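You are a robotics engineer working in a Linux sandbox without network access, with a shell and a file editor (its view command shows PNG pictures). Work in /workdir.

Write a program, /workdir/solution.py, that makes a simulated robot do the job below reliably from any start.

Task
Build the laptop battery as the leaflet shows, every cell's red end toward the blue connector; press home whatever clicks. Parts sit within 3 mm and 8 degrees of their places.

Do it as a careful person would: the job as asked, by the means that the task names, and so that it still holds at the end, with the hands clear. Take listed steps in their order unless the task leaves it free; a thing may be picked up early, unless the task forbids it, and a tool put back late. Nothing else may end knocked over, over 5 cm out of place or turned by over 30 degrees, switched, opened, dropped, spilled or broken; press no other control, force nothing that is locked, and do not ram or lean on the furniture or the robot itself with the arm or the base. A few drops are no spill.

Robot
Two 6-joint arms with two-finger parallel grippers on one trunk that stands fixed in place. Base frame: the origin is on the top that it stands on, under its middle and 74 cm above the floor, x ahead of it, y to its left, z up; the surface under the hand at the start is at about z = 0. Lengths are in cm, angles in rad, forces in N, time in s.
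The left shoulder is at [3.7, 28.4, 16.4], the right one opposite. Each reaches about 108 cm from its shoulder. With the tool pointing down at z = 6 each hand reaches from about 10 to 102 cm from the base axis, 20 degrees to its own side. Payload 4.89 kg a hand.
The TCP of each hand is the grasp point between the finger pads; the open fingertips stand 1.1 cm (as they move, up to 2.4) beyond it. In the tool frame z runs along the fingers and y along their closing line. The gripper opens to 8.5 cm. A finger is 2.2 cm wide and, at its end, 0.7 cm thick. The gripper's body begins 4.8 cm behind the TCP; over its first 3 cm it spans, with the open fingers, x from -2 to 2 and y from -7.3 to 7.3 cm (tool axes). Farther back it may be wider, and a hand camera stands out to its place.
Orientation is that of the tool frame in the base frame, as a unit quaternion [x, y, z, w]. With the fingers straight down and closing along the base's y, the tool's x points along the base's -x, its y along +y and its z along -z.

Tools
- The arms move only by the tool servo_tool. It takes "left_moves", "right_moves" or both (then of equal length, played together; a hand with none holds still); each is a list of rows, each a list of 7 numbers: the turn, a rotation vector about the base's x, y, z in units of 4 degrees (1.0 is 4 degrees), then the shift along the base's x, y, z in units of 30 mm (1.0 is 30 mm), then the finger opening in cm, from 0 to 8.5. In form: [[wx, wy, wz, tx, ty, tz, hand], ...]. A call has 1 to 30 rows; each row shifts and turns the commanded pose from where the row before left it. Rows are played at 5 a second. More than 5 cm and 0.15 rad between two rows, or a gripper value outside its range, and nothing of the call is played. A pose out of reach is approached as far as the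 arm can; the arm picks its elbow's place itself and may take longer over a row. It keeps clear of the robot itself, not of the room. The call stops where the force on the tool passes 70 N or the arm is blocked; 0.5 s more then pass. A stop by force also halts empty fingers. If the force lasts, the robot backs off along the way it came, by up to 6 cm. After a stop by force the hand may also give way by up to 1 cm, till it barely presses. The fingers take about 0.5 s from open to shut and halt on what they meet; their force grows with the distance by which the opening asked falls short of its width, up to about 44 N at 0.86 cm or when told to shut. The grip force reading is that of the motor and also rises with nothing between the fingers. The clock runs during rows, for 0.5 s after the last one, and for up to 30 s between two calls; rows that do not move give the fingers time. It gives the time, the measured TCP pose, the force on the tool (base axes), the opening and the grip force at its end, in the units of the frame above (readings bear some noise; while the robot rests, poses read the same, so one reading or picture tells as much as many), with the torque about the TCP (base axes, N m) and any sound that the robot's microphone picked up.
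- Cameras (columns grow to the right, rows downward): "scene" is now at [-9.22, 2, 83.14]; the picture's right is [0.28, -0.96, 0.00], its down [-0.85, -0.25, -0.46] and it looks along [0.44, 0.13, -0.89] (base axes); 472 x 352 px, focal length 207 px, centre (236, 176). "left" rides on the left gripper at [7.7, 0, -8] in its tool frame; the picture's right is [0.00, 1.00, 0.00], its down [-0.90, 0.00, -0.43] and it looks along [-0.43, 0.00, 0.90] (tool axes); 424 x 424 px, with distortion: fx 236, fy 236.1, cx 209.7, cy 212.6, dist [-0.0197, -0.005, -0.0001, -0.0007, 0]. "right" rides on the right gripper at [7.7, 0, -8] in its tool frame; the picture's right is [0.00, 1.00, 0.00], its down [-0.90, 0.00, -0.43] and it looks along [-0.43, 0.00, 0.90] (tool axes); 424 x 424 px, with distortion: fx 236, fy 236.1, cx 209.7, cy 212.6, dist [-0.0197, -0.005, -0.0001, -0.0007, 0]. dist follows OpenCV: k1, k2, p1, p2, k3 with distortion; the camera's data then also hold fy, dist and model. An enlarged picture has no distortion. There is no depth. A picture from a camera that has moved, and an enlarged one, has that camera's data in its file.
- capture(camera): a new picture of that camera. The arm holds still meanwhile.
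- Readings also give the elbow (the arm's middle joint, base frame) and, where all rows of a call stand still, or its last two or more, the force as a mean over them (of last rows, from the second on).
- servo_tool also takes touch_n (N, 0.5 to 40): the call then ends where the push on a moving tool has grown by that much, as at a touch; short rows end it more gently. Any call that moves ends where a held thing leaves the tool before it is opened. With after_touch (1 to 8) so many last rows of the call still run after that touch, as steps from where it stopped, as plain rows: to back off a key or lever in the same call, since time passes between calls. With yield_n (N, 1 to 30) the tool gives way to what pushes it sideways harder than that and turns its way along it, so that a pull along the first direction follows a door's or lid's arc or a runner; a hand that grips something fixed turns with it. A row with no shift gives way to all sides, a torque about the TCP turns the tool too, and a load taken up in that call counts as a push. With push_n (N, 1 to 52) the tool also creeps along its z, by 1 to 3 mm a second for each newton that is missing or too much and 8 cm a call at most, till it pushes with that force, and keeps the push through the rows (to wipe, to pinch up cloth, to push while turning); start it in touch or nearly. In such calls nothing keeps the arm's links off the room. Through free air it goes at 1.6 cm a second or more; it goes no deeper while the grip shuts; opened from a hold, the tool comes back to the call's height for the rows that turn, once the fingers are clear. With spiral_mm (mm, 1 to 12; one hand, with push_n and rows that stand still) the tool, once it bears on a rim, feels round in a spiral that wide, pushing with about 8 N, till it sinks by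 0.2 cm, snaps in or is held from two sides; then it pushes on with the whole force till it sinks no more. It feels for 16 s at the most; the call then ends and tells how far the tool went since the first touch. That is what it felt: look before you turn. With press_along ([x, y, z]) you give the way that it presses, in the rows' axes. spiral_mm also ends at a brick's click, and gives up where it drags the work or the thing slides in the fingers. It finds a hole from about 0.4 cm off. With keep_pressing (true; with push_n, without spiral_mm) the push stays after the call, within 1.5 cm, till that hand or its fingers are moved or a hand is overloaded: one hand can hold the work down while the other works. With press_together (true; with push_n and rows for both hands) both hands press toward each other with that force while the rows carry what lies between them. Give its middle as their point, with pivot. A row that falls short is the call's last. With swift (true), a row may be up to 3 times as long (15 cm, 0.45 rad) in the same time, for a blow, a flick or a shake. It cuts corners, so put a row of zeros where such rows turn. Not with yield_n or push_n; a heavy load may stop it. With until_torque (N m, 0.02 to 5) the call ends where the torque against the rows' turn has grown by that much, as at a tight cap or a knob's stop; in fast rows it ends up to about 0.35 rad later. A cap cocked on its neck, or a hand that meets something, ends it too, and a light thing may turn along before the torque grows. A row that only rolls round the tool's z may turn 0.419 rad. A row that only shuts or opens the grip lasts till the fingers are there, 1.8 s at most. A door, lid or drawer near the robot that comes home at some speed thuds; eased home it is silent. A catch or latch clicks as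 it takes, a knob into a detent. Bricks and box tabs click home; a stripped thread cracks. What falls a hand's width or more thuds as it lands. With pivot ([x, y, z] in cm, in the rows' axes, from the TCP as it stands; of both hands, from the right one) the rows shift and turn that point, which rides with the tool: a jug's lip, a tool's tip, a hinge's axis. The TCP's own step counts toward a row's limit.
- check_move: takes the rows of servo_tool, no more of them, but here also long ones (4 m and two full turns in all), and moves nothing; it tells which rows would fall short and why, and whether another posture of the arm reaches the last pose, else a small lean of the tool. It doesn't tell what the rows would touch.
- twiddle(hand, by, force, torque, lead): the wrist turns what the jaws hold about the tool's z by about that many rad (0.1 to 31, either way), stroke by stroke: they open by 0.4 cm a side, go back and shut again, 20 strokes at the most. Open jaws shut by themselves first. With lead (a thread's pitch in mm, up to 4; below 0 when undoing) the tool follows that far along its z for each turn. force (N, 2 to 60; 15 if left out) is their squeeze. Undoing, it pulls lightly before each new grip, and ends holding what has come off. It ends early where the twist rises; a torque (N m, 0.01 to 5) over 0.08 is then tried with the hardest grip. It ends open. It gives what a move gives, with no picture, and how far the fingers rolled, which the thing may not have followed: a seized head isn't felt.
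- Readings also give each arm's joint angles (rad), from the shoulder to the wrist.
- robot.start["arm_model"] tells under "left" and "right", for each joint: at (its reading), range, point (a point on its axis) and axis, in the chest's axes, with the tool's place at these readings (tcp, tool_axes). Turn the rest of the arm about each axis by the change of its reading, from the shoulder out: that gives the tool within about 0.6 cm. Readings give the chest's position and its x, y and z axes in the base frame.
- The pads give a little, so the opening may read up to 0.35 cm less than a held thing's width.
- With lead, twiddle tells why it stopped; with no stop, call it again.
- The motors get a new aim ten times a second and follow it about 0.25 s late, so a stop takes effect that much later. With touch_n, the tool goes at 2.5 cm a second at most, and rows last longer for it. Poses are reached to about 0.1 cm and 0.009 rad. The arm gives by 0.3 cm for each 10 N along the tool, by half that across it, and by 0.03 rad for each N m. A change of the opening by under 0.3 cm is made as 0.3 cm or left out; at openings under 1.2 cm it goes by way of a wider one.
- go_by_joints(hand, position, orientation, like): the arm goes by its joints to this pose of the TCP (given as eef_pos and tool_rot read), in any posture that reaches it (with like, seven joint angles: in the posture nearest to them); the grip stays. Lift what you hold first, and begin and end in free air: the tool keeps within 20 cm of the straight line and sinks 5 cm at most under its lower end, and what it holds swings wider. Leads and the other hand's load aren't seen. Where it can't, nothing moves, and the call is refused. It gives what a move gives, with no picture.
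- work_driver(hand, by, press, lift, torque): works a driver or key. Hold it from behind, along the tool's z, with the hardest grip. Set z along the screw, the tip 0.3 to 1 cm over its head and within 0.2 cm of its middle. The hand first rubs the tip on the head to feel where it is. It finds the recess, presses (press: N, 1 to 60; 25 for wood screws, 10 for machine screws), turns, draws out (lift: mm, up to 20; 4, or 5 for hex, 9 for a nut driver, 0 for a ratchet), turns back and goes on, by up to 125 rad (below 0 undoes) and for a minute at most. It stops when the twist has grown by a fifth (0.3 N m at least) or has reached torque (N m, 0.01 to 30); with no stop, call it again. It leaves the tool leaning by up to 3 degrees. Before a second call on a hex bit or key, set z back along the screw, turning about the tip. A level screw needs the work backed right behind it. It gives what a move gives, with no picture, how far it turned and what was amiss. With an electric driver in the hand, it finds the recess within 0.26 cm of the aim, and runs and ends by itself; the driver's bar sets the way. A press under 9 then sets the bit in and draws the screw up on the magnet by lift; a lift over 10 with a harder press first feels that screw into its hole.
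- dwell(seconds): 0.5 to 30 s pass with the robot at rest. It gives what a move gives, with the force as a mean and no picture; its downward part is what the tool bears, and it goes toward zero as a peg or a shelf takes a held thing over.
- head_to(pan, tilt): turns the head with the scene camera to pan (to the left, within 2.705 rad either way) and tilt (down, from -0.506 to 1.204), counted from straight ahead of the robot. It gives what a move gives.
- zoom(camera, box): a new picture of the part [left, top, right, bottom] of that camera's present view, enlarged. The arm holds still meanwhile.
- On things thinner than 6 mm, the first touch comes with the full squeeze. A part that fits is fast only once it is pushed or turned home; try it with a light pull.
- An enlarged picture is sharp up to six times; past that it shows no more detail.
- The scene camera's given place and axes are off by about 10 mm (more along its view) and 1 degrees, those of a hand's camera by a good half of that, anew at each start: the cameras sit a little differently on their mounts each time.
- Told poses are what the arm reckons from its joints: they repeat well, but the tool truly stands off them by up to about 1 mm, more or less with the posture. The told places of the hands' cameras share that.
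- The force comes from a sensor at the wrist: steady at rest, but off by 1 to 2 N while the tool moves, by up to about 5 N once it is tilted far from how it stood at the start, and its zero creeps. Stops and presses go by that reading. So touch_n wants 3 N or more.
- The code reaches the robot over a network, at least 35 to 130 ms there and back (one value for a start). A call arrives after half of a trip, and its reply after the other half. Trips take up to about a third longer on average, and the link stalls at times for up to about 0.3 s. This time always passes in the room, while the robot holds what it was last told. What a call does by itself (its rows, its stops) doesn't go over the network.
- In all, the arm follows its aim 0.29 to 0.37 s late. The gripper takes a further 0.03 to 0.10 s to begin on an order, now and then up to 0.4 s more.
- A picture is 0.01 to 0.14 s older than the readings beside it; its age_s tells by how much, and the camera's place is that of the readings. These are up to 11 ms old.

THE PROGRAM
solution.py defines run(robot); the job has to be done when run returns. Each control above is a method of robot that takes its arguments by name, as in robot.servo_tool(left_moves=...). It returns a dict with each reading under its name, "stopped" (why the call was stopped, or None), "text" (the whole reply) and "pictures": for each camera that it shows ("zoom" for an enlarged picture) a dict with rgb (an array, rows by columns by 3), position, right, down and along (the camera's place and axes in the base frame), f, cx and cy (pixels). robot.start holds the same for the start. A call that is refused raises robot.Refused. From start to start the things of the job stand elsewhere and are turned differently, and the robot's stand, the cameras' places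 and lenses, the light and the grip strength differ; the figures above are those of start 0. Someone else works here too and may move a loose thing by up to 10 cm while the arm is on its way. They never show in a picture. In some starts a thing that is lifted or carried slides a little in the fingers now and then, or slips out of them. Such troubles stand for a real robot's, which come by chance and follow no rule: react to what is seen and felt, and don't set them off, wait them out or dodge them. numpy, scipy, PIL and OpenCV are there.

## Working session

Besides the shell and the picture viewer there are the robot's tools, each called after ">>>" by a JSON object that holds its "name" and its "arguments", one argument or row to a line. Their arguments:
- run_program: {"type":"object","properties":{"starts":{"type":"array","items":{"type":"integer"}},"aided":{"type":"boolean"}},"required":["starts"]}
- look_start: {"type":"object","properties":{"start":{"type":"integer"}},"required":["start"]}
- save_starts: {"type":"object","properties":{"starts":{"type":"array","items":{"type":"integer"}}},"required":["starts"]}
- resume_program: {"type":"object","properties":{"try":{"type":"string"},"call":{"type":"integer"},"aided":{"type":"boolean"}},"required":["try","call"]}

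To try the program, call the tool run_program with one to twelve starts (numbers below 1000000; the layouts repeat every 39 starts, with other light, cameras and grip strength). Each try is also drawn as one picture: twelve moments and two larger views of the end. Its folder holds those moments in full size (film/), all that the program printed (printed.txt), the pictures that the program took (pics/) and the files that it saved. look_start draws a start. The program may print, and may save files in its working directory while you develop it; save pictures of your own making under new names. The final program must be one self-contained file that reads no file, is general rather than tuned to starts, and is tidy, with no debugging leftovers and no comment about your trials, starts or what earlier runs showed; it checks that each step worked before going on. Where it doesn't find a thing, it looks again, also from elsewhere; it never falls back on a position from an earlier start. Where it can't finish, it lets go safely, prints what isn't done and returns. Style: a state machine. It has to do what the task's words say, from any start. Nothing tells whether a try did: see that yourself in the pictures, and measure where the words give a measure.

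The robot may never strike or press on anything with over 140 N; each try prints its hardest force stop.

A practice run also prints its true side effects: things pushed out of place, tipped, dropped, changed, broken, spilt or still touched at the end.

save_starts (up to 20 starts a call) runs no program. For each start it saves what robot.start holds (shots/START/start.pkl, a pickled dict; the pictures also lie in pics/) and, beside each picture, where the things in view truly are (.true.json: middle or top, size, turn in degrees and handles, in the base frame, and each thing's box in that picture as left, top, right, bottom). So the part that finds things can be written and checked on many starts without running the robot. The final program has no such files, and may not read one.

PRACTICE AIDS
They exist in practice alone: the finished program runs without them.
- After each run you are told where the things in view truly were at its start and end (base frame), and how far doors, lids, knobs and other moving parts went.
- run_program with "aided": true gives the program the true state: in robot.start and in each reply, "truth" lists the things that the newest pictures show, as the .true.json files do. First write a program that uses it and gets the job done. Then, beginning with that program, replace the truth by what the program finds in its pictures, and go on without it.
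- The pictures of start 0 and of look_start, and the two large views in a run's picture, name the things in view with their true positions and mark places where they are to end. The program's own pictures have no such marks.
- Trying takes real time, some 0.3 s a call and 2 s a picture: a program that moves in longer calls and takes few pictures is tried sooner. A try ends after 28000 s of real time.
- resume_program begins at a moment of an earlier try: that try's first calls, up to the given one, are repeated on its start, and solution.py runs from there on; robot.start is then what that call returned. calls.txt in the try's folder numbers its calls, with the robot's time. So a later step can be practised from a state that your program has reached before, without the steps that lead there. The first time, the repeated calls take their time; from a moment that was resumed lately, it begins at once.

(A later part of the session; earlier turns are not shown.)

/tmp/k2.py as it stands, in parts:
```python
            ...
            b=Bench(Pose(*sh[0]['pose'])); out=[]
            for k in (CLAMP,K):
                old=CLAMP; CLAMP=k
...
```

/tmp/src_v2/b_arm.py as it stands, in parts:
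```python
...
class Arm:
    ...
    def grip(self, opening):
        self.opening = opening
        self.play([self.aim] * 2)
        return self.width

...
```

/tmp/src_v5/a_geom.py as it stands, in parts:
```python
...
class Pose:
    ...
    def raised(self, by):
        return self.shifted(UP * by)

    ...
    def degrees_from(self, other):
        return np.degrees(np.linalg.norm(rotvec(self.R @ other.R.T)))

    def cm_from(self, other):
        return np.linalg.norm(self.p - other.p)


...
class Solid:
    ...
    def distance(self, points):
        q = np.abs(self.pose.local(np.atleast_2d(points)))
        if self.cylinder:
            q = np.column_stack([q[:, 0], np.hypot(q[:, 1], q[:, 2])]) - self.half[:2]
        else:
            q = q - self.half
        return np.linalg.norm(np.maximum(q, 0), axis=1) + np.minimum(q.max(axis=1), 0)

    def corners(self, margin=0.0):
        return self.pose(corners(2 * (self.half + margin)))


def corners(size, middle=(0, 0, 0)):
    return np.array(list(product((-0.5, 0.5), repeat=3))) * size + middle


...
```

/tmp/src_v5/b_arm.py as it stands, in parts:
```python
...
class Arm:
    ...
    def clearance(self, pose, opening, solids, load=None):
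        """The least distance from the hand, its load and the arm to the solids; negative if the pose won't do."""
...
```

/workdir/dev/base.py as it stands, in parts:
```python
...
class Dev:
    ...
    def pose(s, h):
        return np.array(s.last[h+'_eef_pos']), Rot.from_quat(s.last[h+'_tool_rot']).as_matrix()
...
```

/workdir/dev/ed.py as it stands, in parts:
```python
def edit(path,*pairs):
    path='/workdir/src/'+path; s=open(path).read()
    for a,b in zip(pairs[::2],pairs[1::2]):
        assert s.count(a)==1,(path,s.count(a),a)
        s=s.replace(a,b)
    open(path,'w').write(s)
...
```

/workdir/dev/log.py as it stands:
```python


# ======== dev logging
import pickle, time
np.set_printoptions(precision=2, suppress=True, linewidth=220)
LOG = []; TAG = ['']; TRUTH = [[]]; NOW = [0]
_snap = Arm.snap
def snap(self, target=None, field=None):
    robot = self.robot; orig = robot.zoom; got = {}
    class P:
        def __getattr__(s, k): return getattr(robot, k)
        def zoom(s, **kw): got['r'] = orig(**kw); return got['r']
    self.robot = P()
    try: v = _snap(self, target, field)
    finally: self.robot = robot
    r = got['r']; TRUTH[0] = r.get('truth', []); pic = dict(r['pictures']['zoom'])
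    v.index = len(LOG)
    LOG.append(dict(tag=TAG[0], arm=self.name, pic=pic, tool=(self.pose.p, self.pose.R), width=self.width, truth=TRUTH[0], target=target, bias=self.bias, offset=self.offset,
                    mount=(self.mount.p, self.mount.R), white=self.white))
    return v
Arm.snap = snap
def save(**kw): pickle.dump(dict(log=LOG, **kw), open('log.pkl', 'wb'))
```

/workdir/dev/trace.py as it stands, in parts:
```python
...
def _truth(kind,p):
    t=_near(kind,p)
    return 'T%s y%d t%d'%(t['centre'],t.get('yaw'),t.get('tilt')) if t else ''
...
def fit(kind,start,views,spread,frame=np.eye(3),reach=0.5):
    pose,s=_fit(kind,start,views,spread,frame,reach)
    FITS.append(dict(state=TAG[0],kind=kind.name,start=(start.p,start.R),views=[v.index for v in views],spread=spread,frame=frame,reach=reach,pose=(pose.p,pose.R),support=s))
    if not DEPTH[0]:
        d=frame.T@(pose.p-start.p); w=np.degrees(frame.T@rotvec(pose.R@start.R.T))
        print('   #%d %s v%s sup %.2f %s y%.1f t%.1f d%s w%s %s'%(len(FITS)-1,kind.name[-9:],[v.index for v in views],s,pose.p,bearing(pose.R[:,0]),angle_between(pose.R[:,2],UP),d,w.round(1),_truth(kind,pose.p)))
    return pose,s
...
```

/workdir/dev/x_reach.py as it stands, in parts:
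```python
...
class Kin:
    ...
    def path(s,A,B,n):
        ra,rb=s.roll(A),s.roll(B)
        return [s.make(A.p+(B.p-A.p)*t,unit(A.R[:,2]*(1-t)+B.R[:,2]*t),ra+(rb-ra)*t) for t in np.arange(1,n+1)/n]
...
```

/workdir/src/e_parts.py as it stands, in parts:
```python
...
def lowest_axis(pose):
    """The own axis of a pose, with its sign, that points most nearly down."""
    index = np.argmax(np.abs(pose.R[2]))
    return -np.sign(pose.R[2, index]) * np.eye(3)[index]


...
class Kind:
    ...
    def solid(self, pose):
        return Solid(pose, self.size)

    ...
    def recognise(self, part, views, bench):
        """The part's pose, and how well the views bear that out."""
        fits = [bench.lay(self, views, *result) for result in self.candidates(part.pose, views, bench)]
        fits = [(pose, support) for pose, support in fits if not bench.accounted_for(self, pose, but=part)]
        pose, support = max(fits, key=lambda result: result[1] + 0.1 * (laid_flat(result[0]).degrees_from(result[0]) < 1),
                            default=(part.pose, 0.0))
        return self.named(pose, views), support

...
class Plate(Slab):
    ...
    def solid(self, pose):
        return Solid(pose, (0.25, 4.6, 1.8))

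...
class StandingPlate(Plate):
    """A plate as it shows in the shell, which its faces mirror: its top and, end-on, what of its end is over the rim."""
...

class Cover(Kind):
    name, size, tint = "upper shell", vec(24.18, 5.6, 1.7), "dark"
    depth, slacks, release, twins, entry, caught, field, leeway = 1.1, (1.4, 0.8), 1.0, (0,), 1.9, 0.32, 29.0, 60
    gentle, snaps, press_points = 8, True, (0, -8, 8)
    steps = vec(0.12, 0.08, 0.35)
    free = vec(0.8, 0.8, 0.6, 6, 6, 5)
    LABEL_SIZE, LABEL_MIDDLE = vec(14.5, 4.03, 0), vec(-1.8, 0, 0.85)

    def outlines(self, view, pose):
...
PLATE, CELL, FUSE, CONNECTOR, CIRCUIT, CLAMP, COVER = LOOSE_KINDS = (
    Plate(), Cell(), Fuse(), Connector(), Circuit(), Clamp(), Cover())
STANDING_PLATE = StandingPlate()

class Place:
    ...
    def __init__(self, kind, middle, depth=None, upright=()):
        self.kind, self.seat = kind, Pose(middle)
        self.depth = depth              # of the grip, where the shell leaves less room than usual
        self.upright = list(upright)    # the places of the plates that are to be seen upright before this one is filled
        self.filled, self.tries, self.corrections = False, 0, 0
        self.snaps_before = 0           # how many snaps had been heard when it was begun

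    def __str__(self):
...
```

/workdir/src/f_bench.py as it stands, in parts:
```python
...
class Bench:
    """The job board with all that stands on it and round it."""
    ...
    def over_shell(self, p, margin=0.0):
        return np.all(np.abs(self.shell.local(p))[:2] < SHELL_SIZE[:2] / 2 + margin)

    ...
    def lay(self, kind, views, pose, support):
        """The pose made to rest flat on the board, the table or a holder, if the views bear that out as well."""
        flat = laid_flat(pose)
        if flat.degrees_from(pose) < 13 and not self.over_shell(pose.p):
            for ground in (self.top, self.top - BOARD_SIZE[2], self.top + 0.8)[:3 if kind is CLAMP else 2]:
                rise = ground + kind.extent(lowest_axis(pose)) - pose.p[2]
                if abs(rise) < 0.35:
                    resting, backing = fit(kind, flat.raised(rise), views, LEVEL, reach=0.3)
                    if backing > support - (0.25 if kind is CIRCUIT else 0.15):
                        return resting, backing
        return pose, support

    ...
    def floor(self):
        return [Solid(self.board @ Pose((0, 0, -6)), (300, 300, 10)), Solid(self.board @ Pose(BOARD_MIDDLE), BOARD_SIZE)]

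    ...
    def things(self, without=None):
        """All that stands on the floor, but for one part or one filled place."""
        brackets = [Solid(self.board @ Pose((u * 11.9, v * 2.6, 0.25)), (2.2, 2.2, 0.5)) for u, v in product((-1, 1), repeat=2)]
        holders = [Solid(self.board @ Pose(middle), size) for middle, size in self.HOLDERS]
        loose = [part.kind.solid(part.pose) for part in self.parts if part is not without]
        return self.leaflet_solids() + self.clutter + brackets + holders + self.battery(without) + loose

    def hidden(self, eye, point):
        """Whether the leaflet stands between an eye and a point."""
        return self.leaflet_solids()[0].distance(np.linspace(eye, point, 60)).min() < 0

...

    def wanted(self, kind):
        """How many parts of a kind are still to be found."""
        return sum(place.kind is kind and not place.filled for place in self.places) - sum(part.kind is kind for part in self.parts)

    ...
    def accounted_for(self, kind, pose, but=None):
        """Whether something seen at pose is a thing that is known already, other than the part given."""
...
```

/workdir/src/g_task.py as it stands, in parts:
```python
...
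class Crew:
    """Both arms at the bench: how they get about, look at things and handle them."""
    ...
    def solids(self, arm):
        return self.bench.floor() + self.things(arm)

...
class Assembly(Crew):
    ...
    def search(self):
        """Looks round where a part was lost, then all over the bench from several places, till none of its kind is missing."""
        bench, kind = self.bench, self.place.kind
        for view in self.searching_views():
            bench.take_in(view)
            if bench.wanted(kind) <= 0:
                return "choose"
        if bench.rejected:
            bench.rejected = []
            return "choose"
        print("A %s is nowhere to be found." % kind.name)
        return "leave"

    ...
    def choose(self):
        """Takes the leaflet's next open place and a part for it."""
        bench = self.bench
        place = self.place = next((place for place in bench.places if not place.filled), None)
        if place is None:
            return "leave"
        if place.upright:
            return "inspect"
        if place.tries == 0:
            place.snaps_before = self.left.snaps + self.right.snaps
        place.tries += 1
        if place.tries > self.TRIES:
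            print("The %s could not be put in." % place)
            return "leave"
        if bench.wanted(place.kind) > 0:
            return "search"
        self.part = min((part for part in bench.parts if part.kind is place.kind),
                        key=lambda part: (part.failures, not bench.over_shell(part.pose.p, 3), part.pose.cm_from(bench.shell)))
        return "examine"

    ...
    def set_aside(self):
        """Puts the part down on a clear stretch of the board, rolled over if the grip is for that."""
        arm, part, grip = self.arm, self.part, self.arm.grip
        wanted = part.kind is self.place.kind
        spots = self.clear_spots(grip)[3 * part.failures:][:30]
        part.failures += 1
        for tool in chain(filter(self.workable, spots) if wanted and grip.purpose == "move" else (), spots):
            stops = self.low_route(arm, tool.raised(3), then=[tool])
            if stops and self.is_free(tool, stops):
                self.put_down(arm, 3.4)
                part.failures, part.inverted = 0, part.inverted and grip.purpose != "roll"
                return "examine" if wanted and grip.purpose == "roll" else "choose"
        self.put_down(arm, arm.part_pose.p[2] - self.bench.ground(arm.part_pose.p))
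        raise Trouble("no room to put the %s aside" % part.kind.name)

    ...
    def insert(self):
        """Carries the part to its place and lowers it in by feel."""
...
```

View /tmp/m.png

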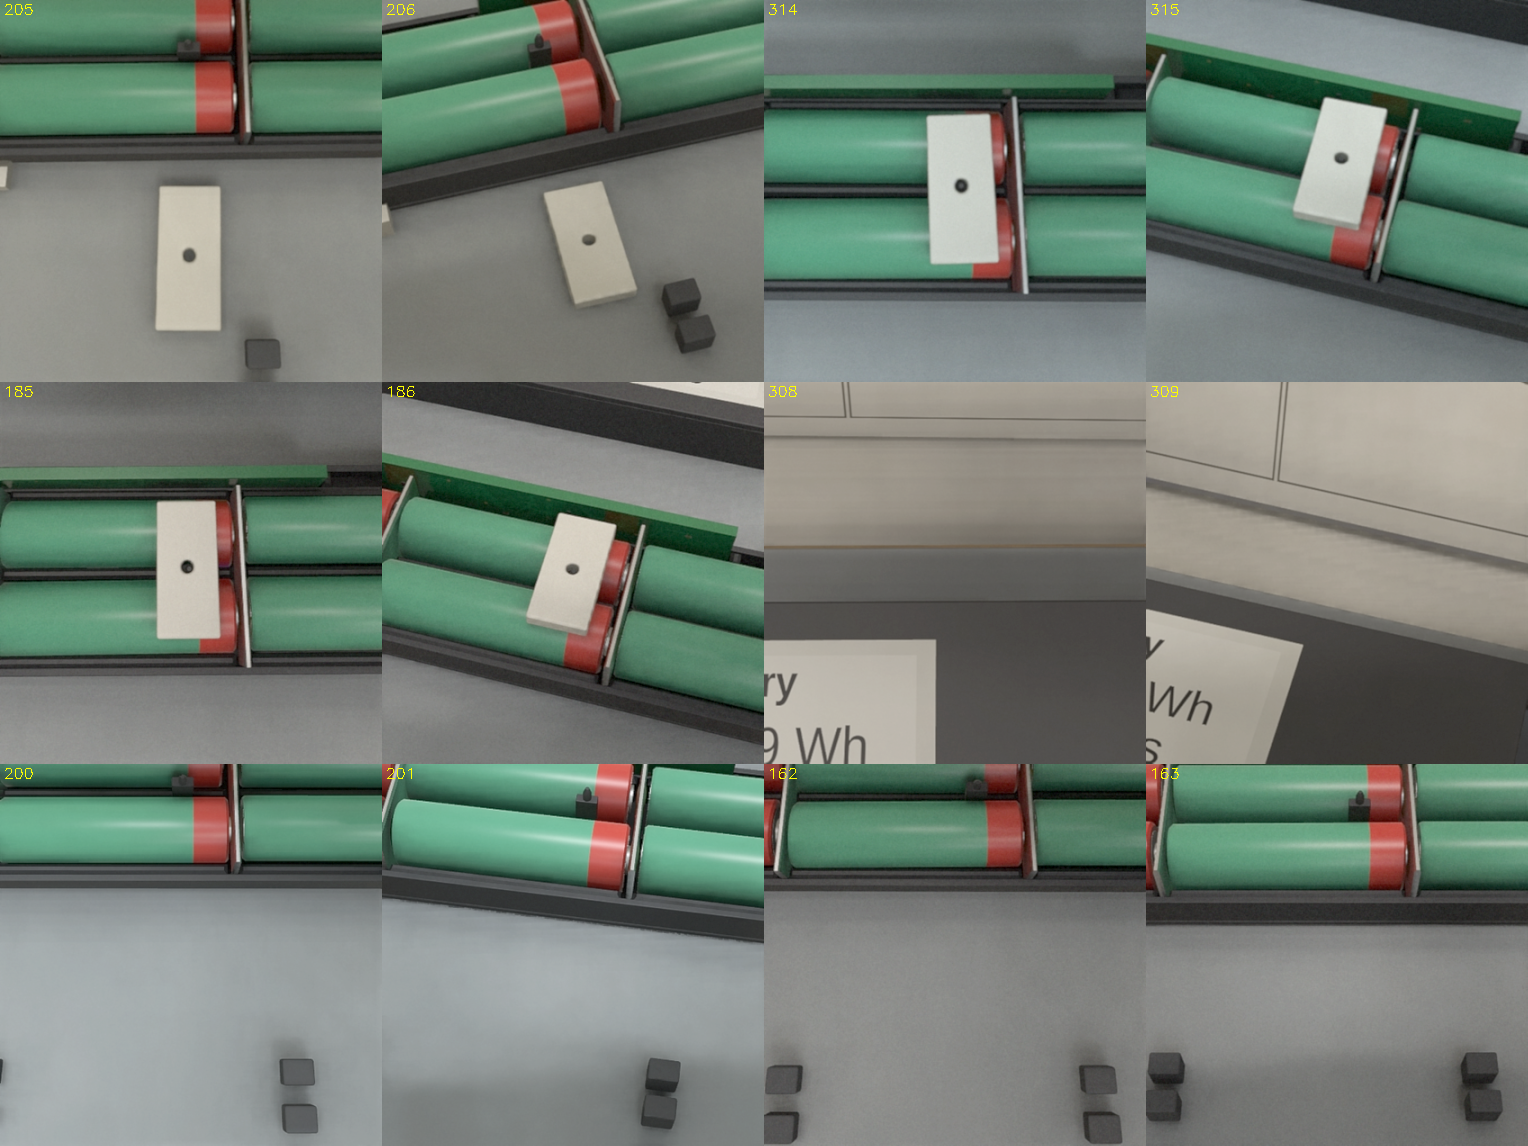

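```bash
cd /workdir; python3 - <<'E'
import sys; sys.path.insert(0,'dev')
from ed import *
edit('e_parts.py',
'''class Cover(Kind):''','''class LevelClamp(Clamp):
    """A clamp as it shows on the board, from which its sides can't be told: by its uppermost face."""

    def outlines(self, view, pose):
        down = lowest_axis(pose)
        return [(corners(self.size * (1 - np.abs(down)), -down * self.size / 2), "bright", 1)] + super().outlines(view, pose)[1:]


class Cover(Kind):''',
"STANDING_PLATE = StandingPlate()","STANDING_PLATE, LEVEL_CLAMP = StandingPlate(), LevelClamp()",
"""        fits = [(pose, support) for pose, support in fits if not bench.accounted_for(self, pose, but=part)]
""","""        fits = [(pose, support * (1 if bench.bears(part, pose) else 0.6)) for pose, support in fits
                if not bench.accounted_for(self, pose, but=part)]
""",
"        self.filled, self.tries, self.corrections = False, 0, 0\n","        self.filled, self.tries, self.corrections = False, 0, 0\n        self.searched = False           # whether all the bench has been searched for its part\n")
edit('f_bench.py',
"if flat.degrees_from(pose) < 13 and","if flat.degrees_from(pose) < (22 if kind is CLAMP else 13) and",
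"resting, backing = fit(kind, flat.raised(rise)","resting, backing = fit(LEVEL_CLAMP if kind is CLAMP else kind, flat.raised(rise)",
'''    def hidden(self, eye, point):''','''    def bears(self, part, pose):
        """Whether there is something for the part to lie on at that pose."""
        body = pose(part.kind.points)
        return any(solid.distance(body).min() < 0.6 for solid in self.floor() + self.things(part))

    def hidden(self, eye, point):''')
edit('g_task.py',
'''        if bench.rejected:
            bench.rejected = []
            return "choose"
''','''        self.place.searched = True
        if bench.rejected or bench.known(kind):
            bench.rejected = []
            return "choose"
''',
'''        if bench.wanted(place.kind) > 0:
            return "search"
        self.part = min((part for part in bench.parts if part.kind is place.kind),
                        key=lambda part: (part.failures, not bench.over_shell(part.pose.p, 3), part.pose.cm_from(bench.shell)))
''','''        parts = bench.known(place.kind)
        if bench.wanted(place.kind) > 0 and not (place.searched and parts):
            return "search"
        self.part = min(parts, key=lambda part: (part.failures, not bench.over_shell(part.pose.p, 3), part.pose.cm_from(bench.shell)))
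''',
'''        spots = self.clear_spots(grip)[3 * part.failures:][:30]
''','''        spots = self.clear_spots(grip)
        spots = spots[min(3 * part.failures, len(spots) // 2):][:30]
''')
edit('f_bench.py',
'''    def wanted(self, kind):''','''    def known(self, kind):
        return [part for part in self.parts if part.kind is kind]

    def wanted(self, kind):''',
"for place in self.places) - sum(part.kind is kind for part in self.parts)","for place in self.places) - len(self.known(kind))")
E
cat >> dev/trace.py <<'E'
_cs=Crew.clear_spots
def clear_spots(self,grip):
    r=_cs(self,grip); print('   spots',len(r),'failures',self.part.failures); return r
Crew.clear_spots=clear_spots
_lr=Crew.low_route
def low_route(self,arm,goal,*a,**k):
    r=_lr(self,arm,goal,*a,**k)
    if r is None: print('   no low route to',goal.p,'clear start %.2f goal %.2f'%tuple(arm.clearance(p,arm.grip.width,self.solids(arm),arm.load) for p in (arm.aim,goal)))
    return r
Crew.low_route=low_route
_ti=Bench.take_in
def take_in(self,view,*a):
    n=list(self.parts); r=_ti(self,view,*a)
    if TAG[0] not in('take_stock',):
        for p in self.parts:
            if p not in n: print('   NEW v%d'%view.index,p.kind.name,p.pose.p,_truth(p.kind,p.pose.p))
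    return r
Bench.take_in=take_in
E
sed -i 's/^K=C2()/K=CLAMP/; s/for k in (CLAMP,K):/for k in (CLAMP,):/' /tmp/k2.py; python3 /tmp/k2.py 027_start89 027_start83 024_start43 024_start9;  ./build.sh dev/x_goon.py
```

```text
start89 [292, 293] ([31.5, -7.5, 2.0], 0) 0.96 [ 0.02  0.07 -0.03] t 0.0
start89 [296, 297] ([19.0, -9.5, 1.2], 180) 0.96 [ 0.02  0.09 -0.04] t 0.0
start89 [300, 301] ([19.7, -0.4, 1.2], 180) 0.99 [ 0.    0.05 -0.06] t 0.0
start89 [304, 305] ([37.8, -7.0, 1.2], 180) 0.99 [-0.01  0.07 -0.03] t 0.0
start89 [306, 307] ([37.8, -7.0, 1.2], 180) 0.97 [ 0.01  0.05 -0.03] t 0.0
start89 [310, 311] ([19.7, -0.4, 1.2], 180) 0.99 [ 0.    0.03 -0.04] t 0.0
start89 [314, 315] ([37.8, -7.0, 1.2], 180) 0.99 [ 0.    0.09 -0.04] t 0.0
start83 [303, 304] ([36.5, -7.5, 2.0], 0) 0.09 [-6.15 16.39  0.07] t 0.0
start83 [305, 306] ([36.5, -7.5, 2.0], 0) 0.31 [11.36 12.37  1.68] t68.4
start83 [308, 309] ([36.5, -7.5, 2.0], 0) 0.37 [11.28 12.37  1.94] t71.9
start83 [311, 312] ([36.5, -7.5, 2.0], 0) 0.36 [11.26 12.37  1.98] t72.0
start83 [314, 315] ([36.5, -7.5, 2.0], 0) 0.97 [0.04 0.   0.04] t 0.0
start83 [320, 321] ([36.5, -12.7, 2.0], 0) 0.17 [13.5   9.61 -0.73] t 0.0
start83 [322, 323] ([36.5, -12.7, 2.0], 0) 0.95 [0.05 0.02 0.04] t 0.0
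start43 [198, 199] ([36.5, -7.5, 2.0], 0) 0.09 [-6.3  15.87  0.05] t 0.0
start43 [200, 201] ([36.5, -7.5, 2.0], 0) 0.93 [-0.02  0.    0.02] t 0.0
start43 [205, 206] ([29.5, 16.2, 1.2], 0) 0.96 [0.04 0.04 0.03] t 0.0
start43 [211, 212] ([36.5, -12.7, 2.0], 0) 0.99 [-0.01  0.    0.03] t 0.0
start43 [217, 218] ([36.5, -17.9, 2.0], 0) 0.97 [-0.   -0.    0.04] t 0.0
_start9 [162, 163] None 0.19 [25.86  5.17  3.13] t 9.4
_start9 [164, 165] ([31.5, -12.5, 2.0], 0) 0.94 [-0.01  0.04  0.06] t 0.0
_start9 [170, 171] ([31.5, -17.7, 2.0], 0) 0.97 [-0.02  0.05  0.07] t 0.0
_start9 [175, 176] ([24.4, 5.1, 1.2], 180) 0.02 [ 5.02 -1.41  1.53] t47.0
_start9 [179, 180] ([24.4, 5.1, 1.2], 180) 0.95 [-0.04  0.07  0.05] t 0.0
_start9 [185, 186] ([29.7, 4.6, 3.2], 180) 0.95 [-0.02  0.01  0.14] t 1.0
_start9 [193, 194] ([29.7, 4.5, 3.2], 180) 0.88 [0.01 0.06 0.26] t 6.0
unused globals []
attrs never used []
lines 2394 longest 145
```

```bash
cd /workdir && ls && ls runs | tail -20 && wc -l src/*.py solution.py && cat build.sh
```

```text
build.sh
dev
pics
runs
shots
solution.py
src
start0
024_start9
025_start41
025_start44
025_start47
025_start50
026_start0
027_start40
027_start45
027_start49
027_start52
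027_start53
027_start54
027_start55
027_start57
027_start58
027_start80
027_start83
027_start89
028_start40
028_start49
   137 src/a_geom.py
   299 src/b_arm.py
   207 src/c_vision.py
   151 src/d_shell.py
   600 src/e_parts.py
   162 src/f_bench.py
   838 src/g_task.py
  2588 solution.py
  4982 total
#!/bin/bash
cd /workdir
if [ "$1" = final ]; then cat src/*.py > solution.py; else
( cat src/*.py dev/log.py dev/trace.py; for f in "$@"; do cat $f; done ) > solution.py; fi
python3 -c "import ast;ast.parse(open('/workdir/solution.py').read())" && python3 dev/lint.py | grep -v "^attrs not"
```

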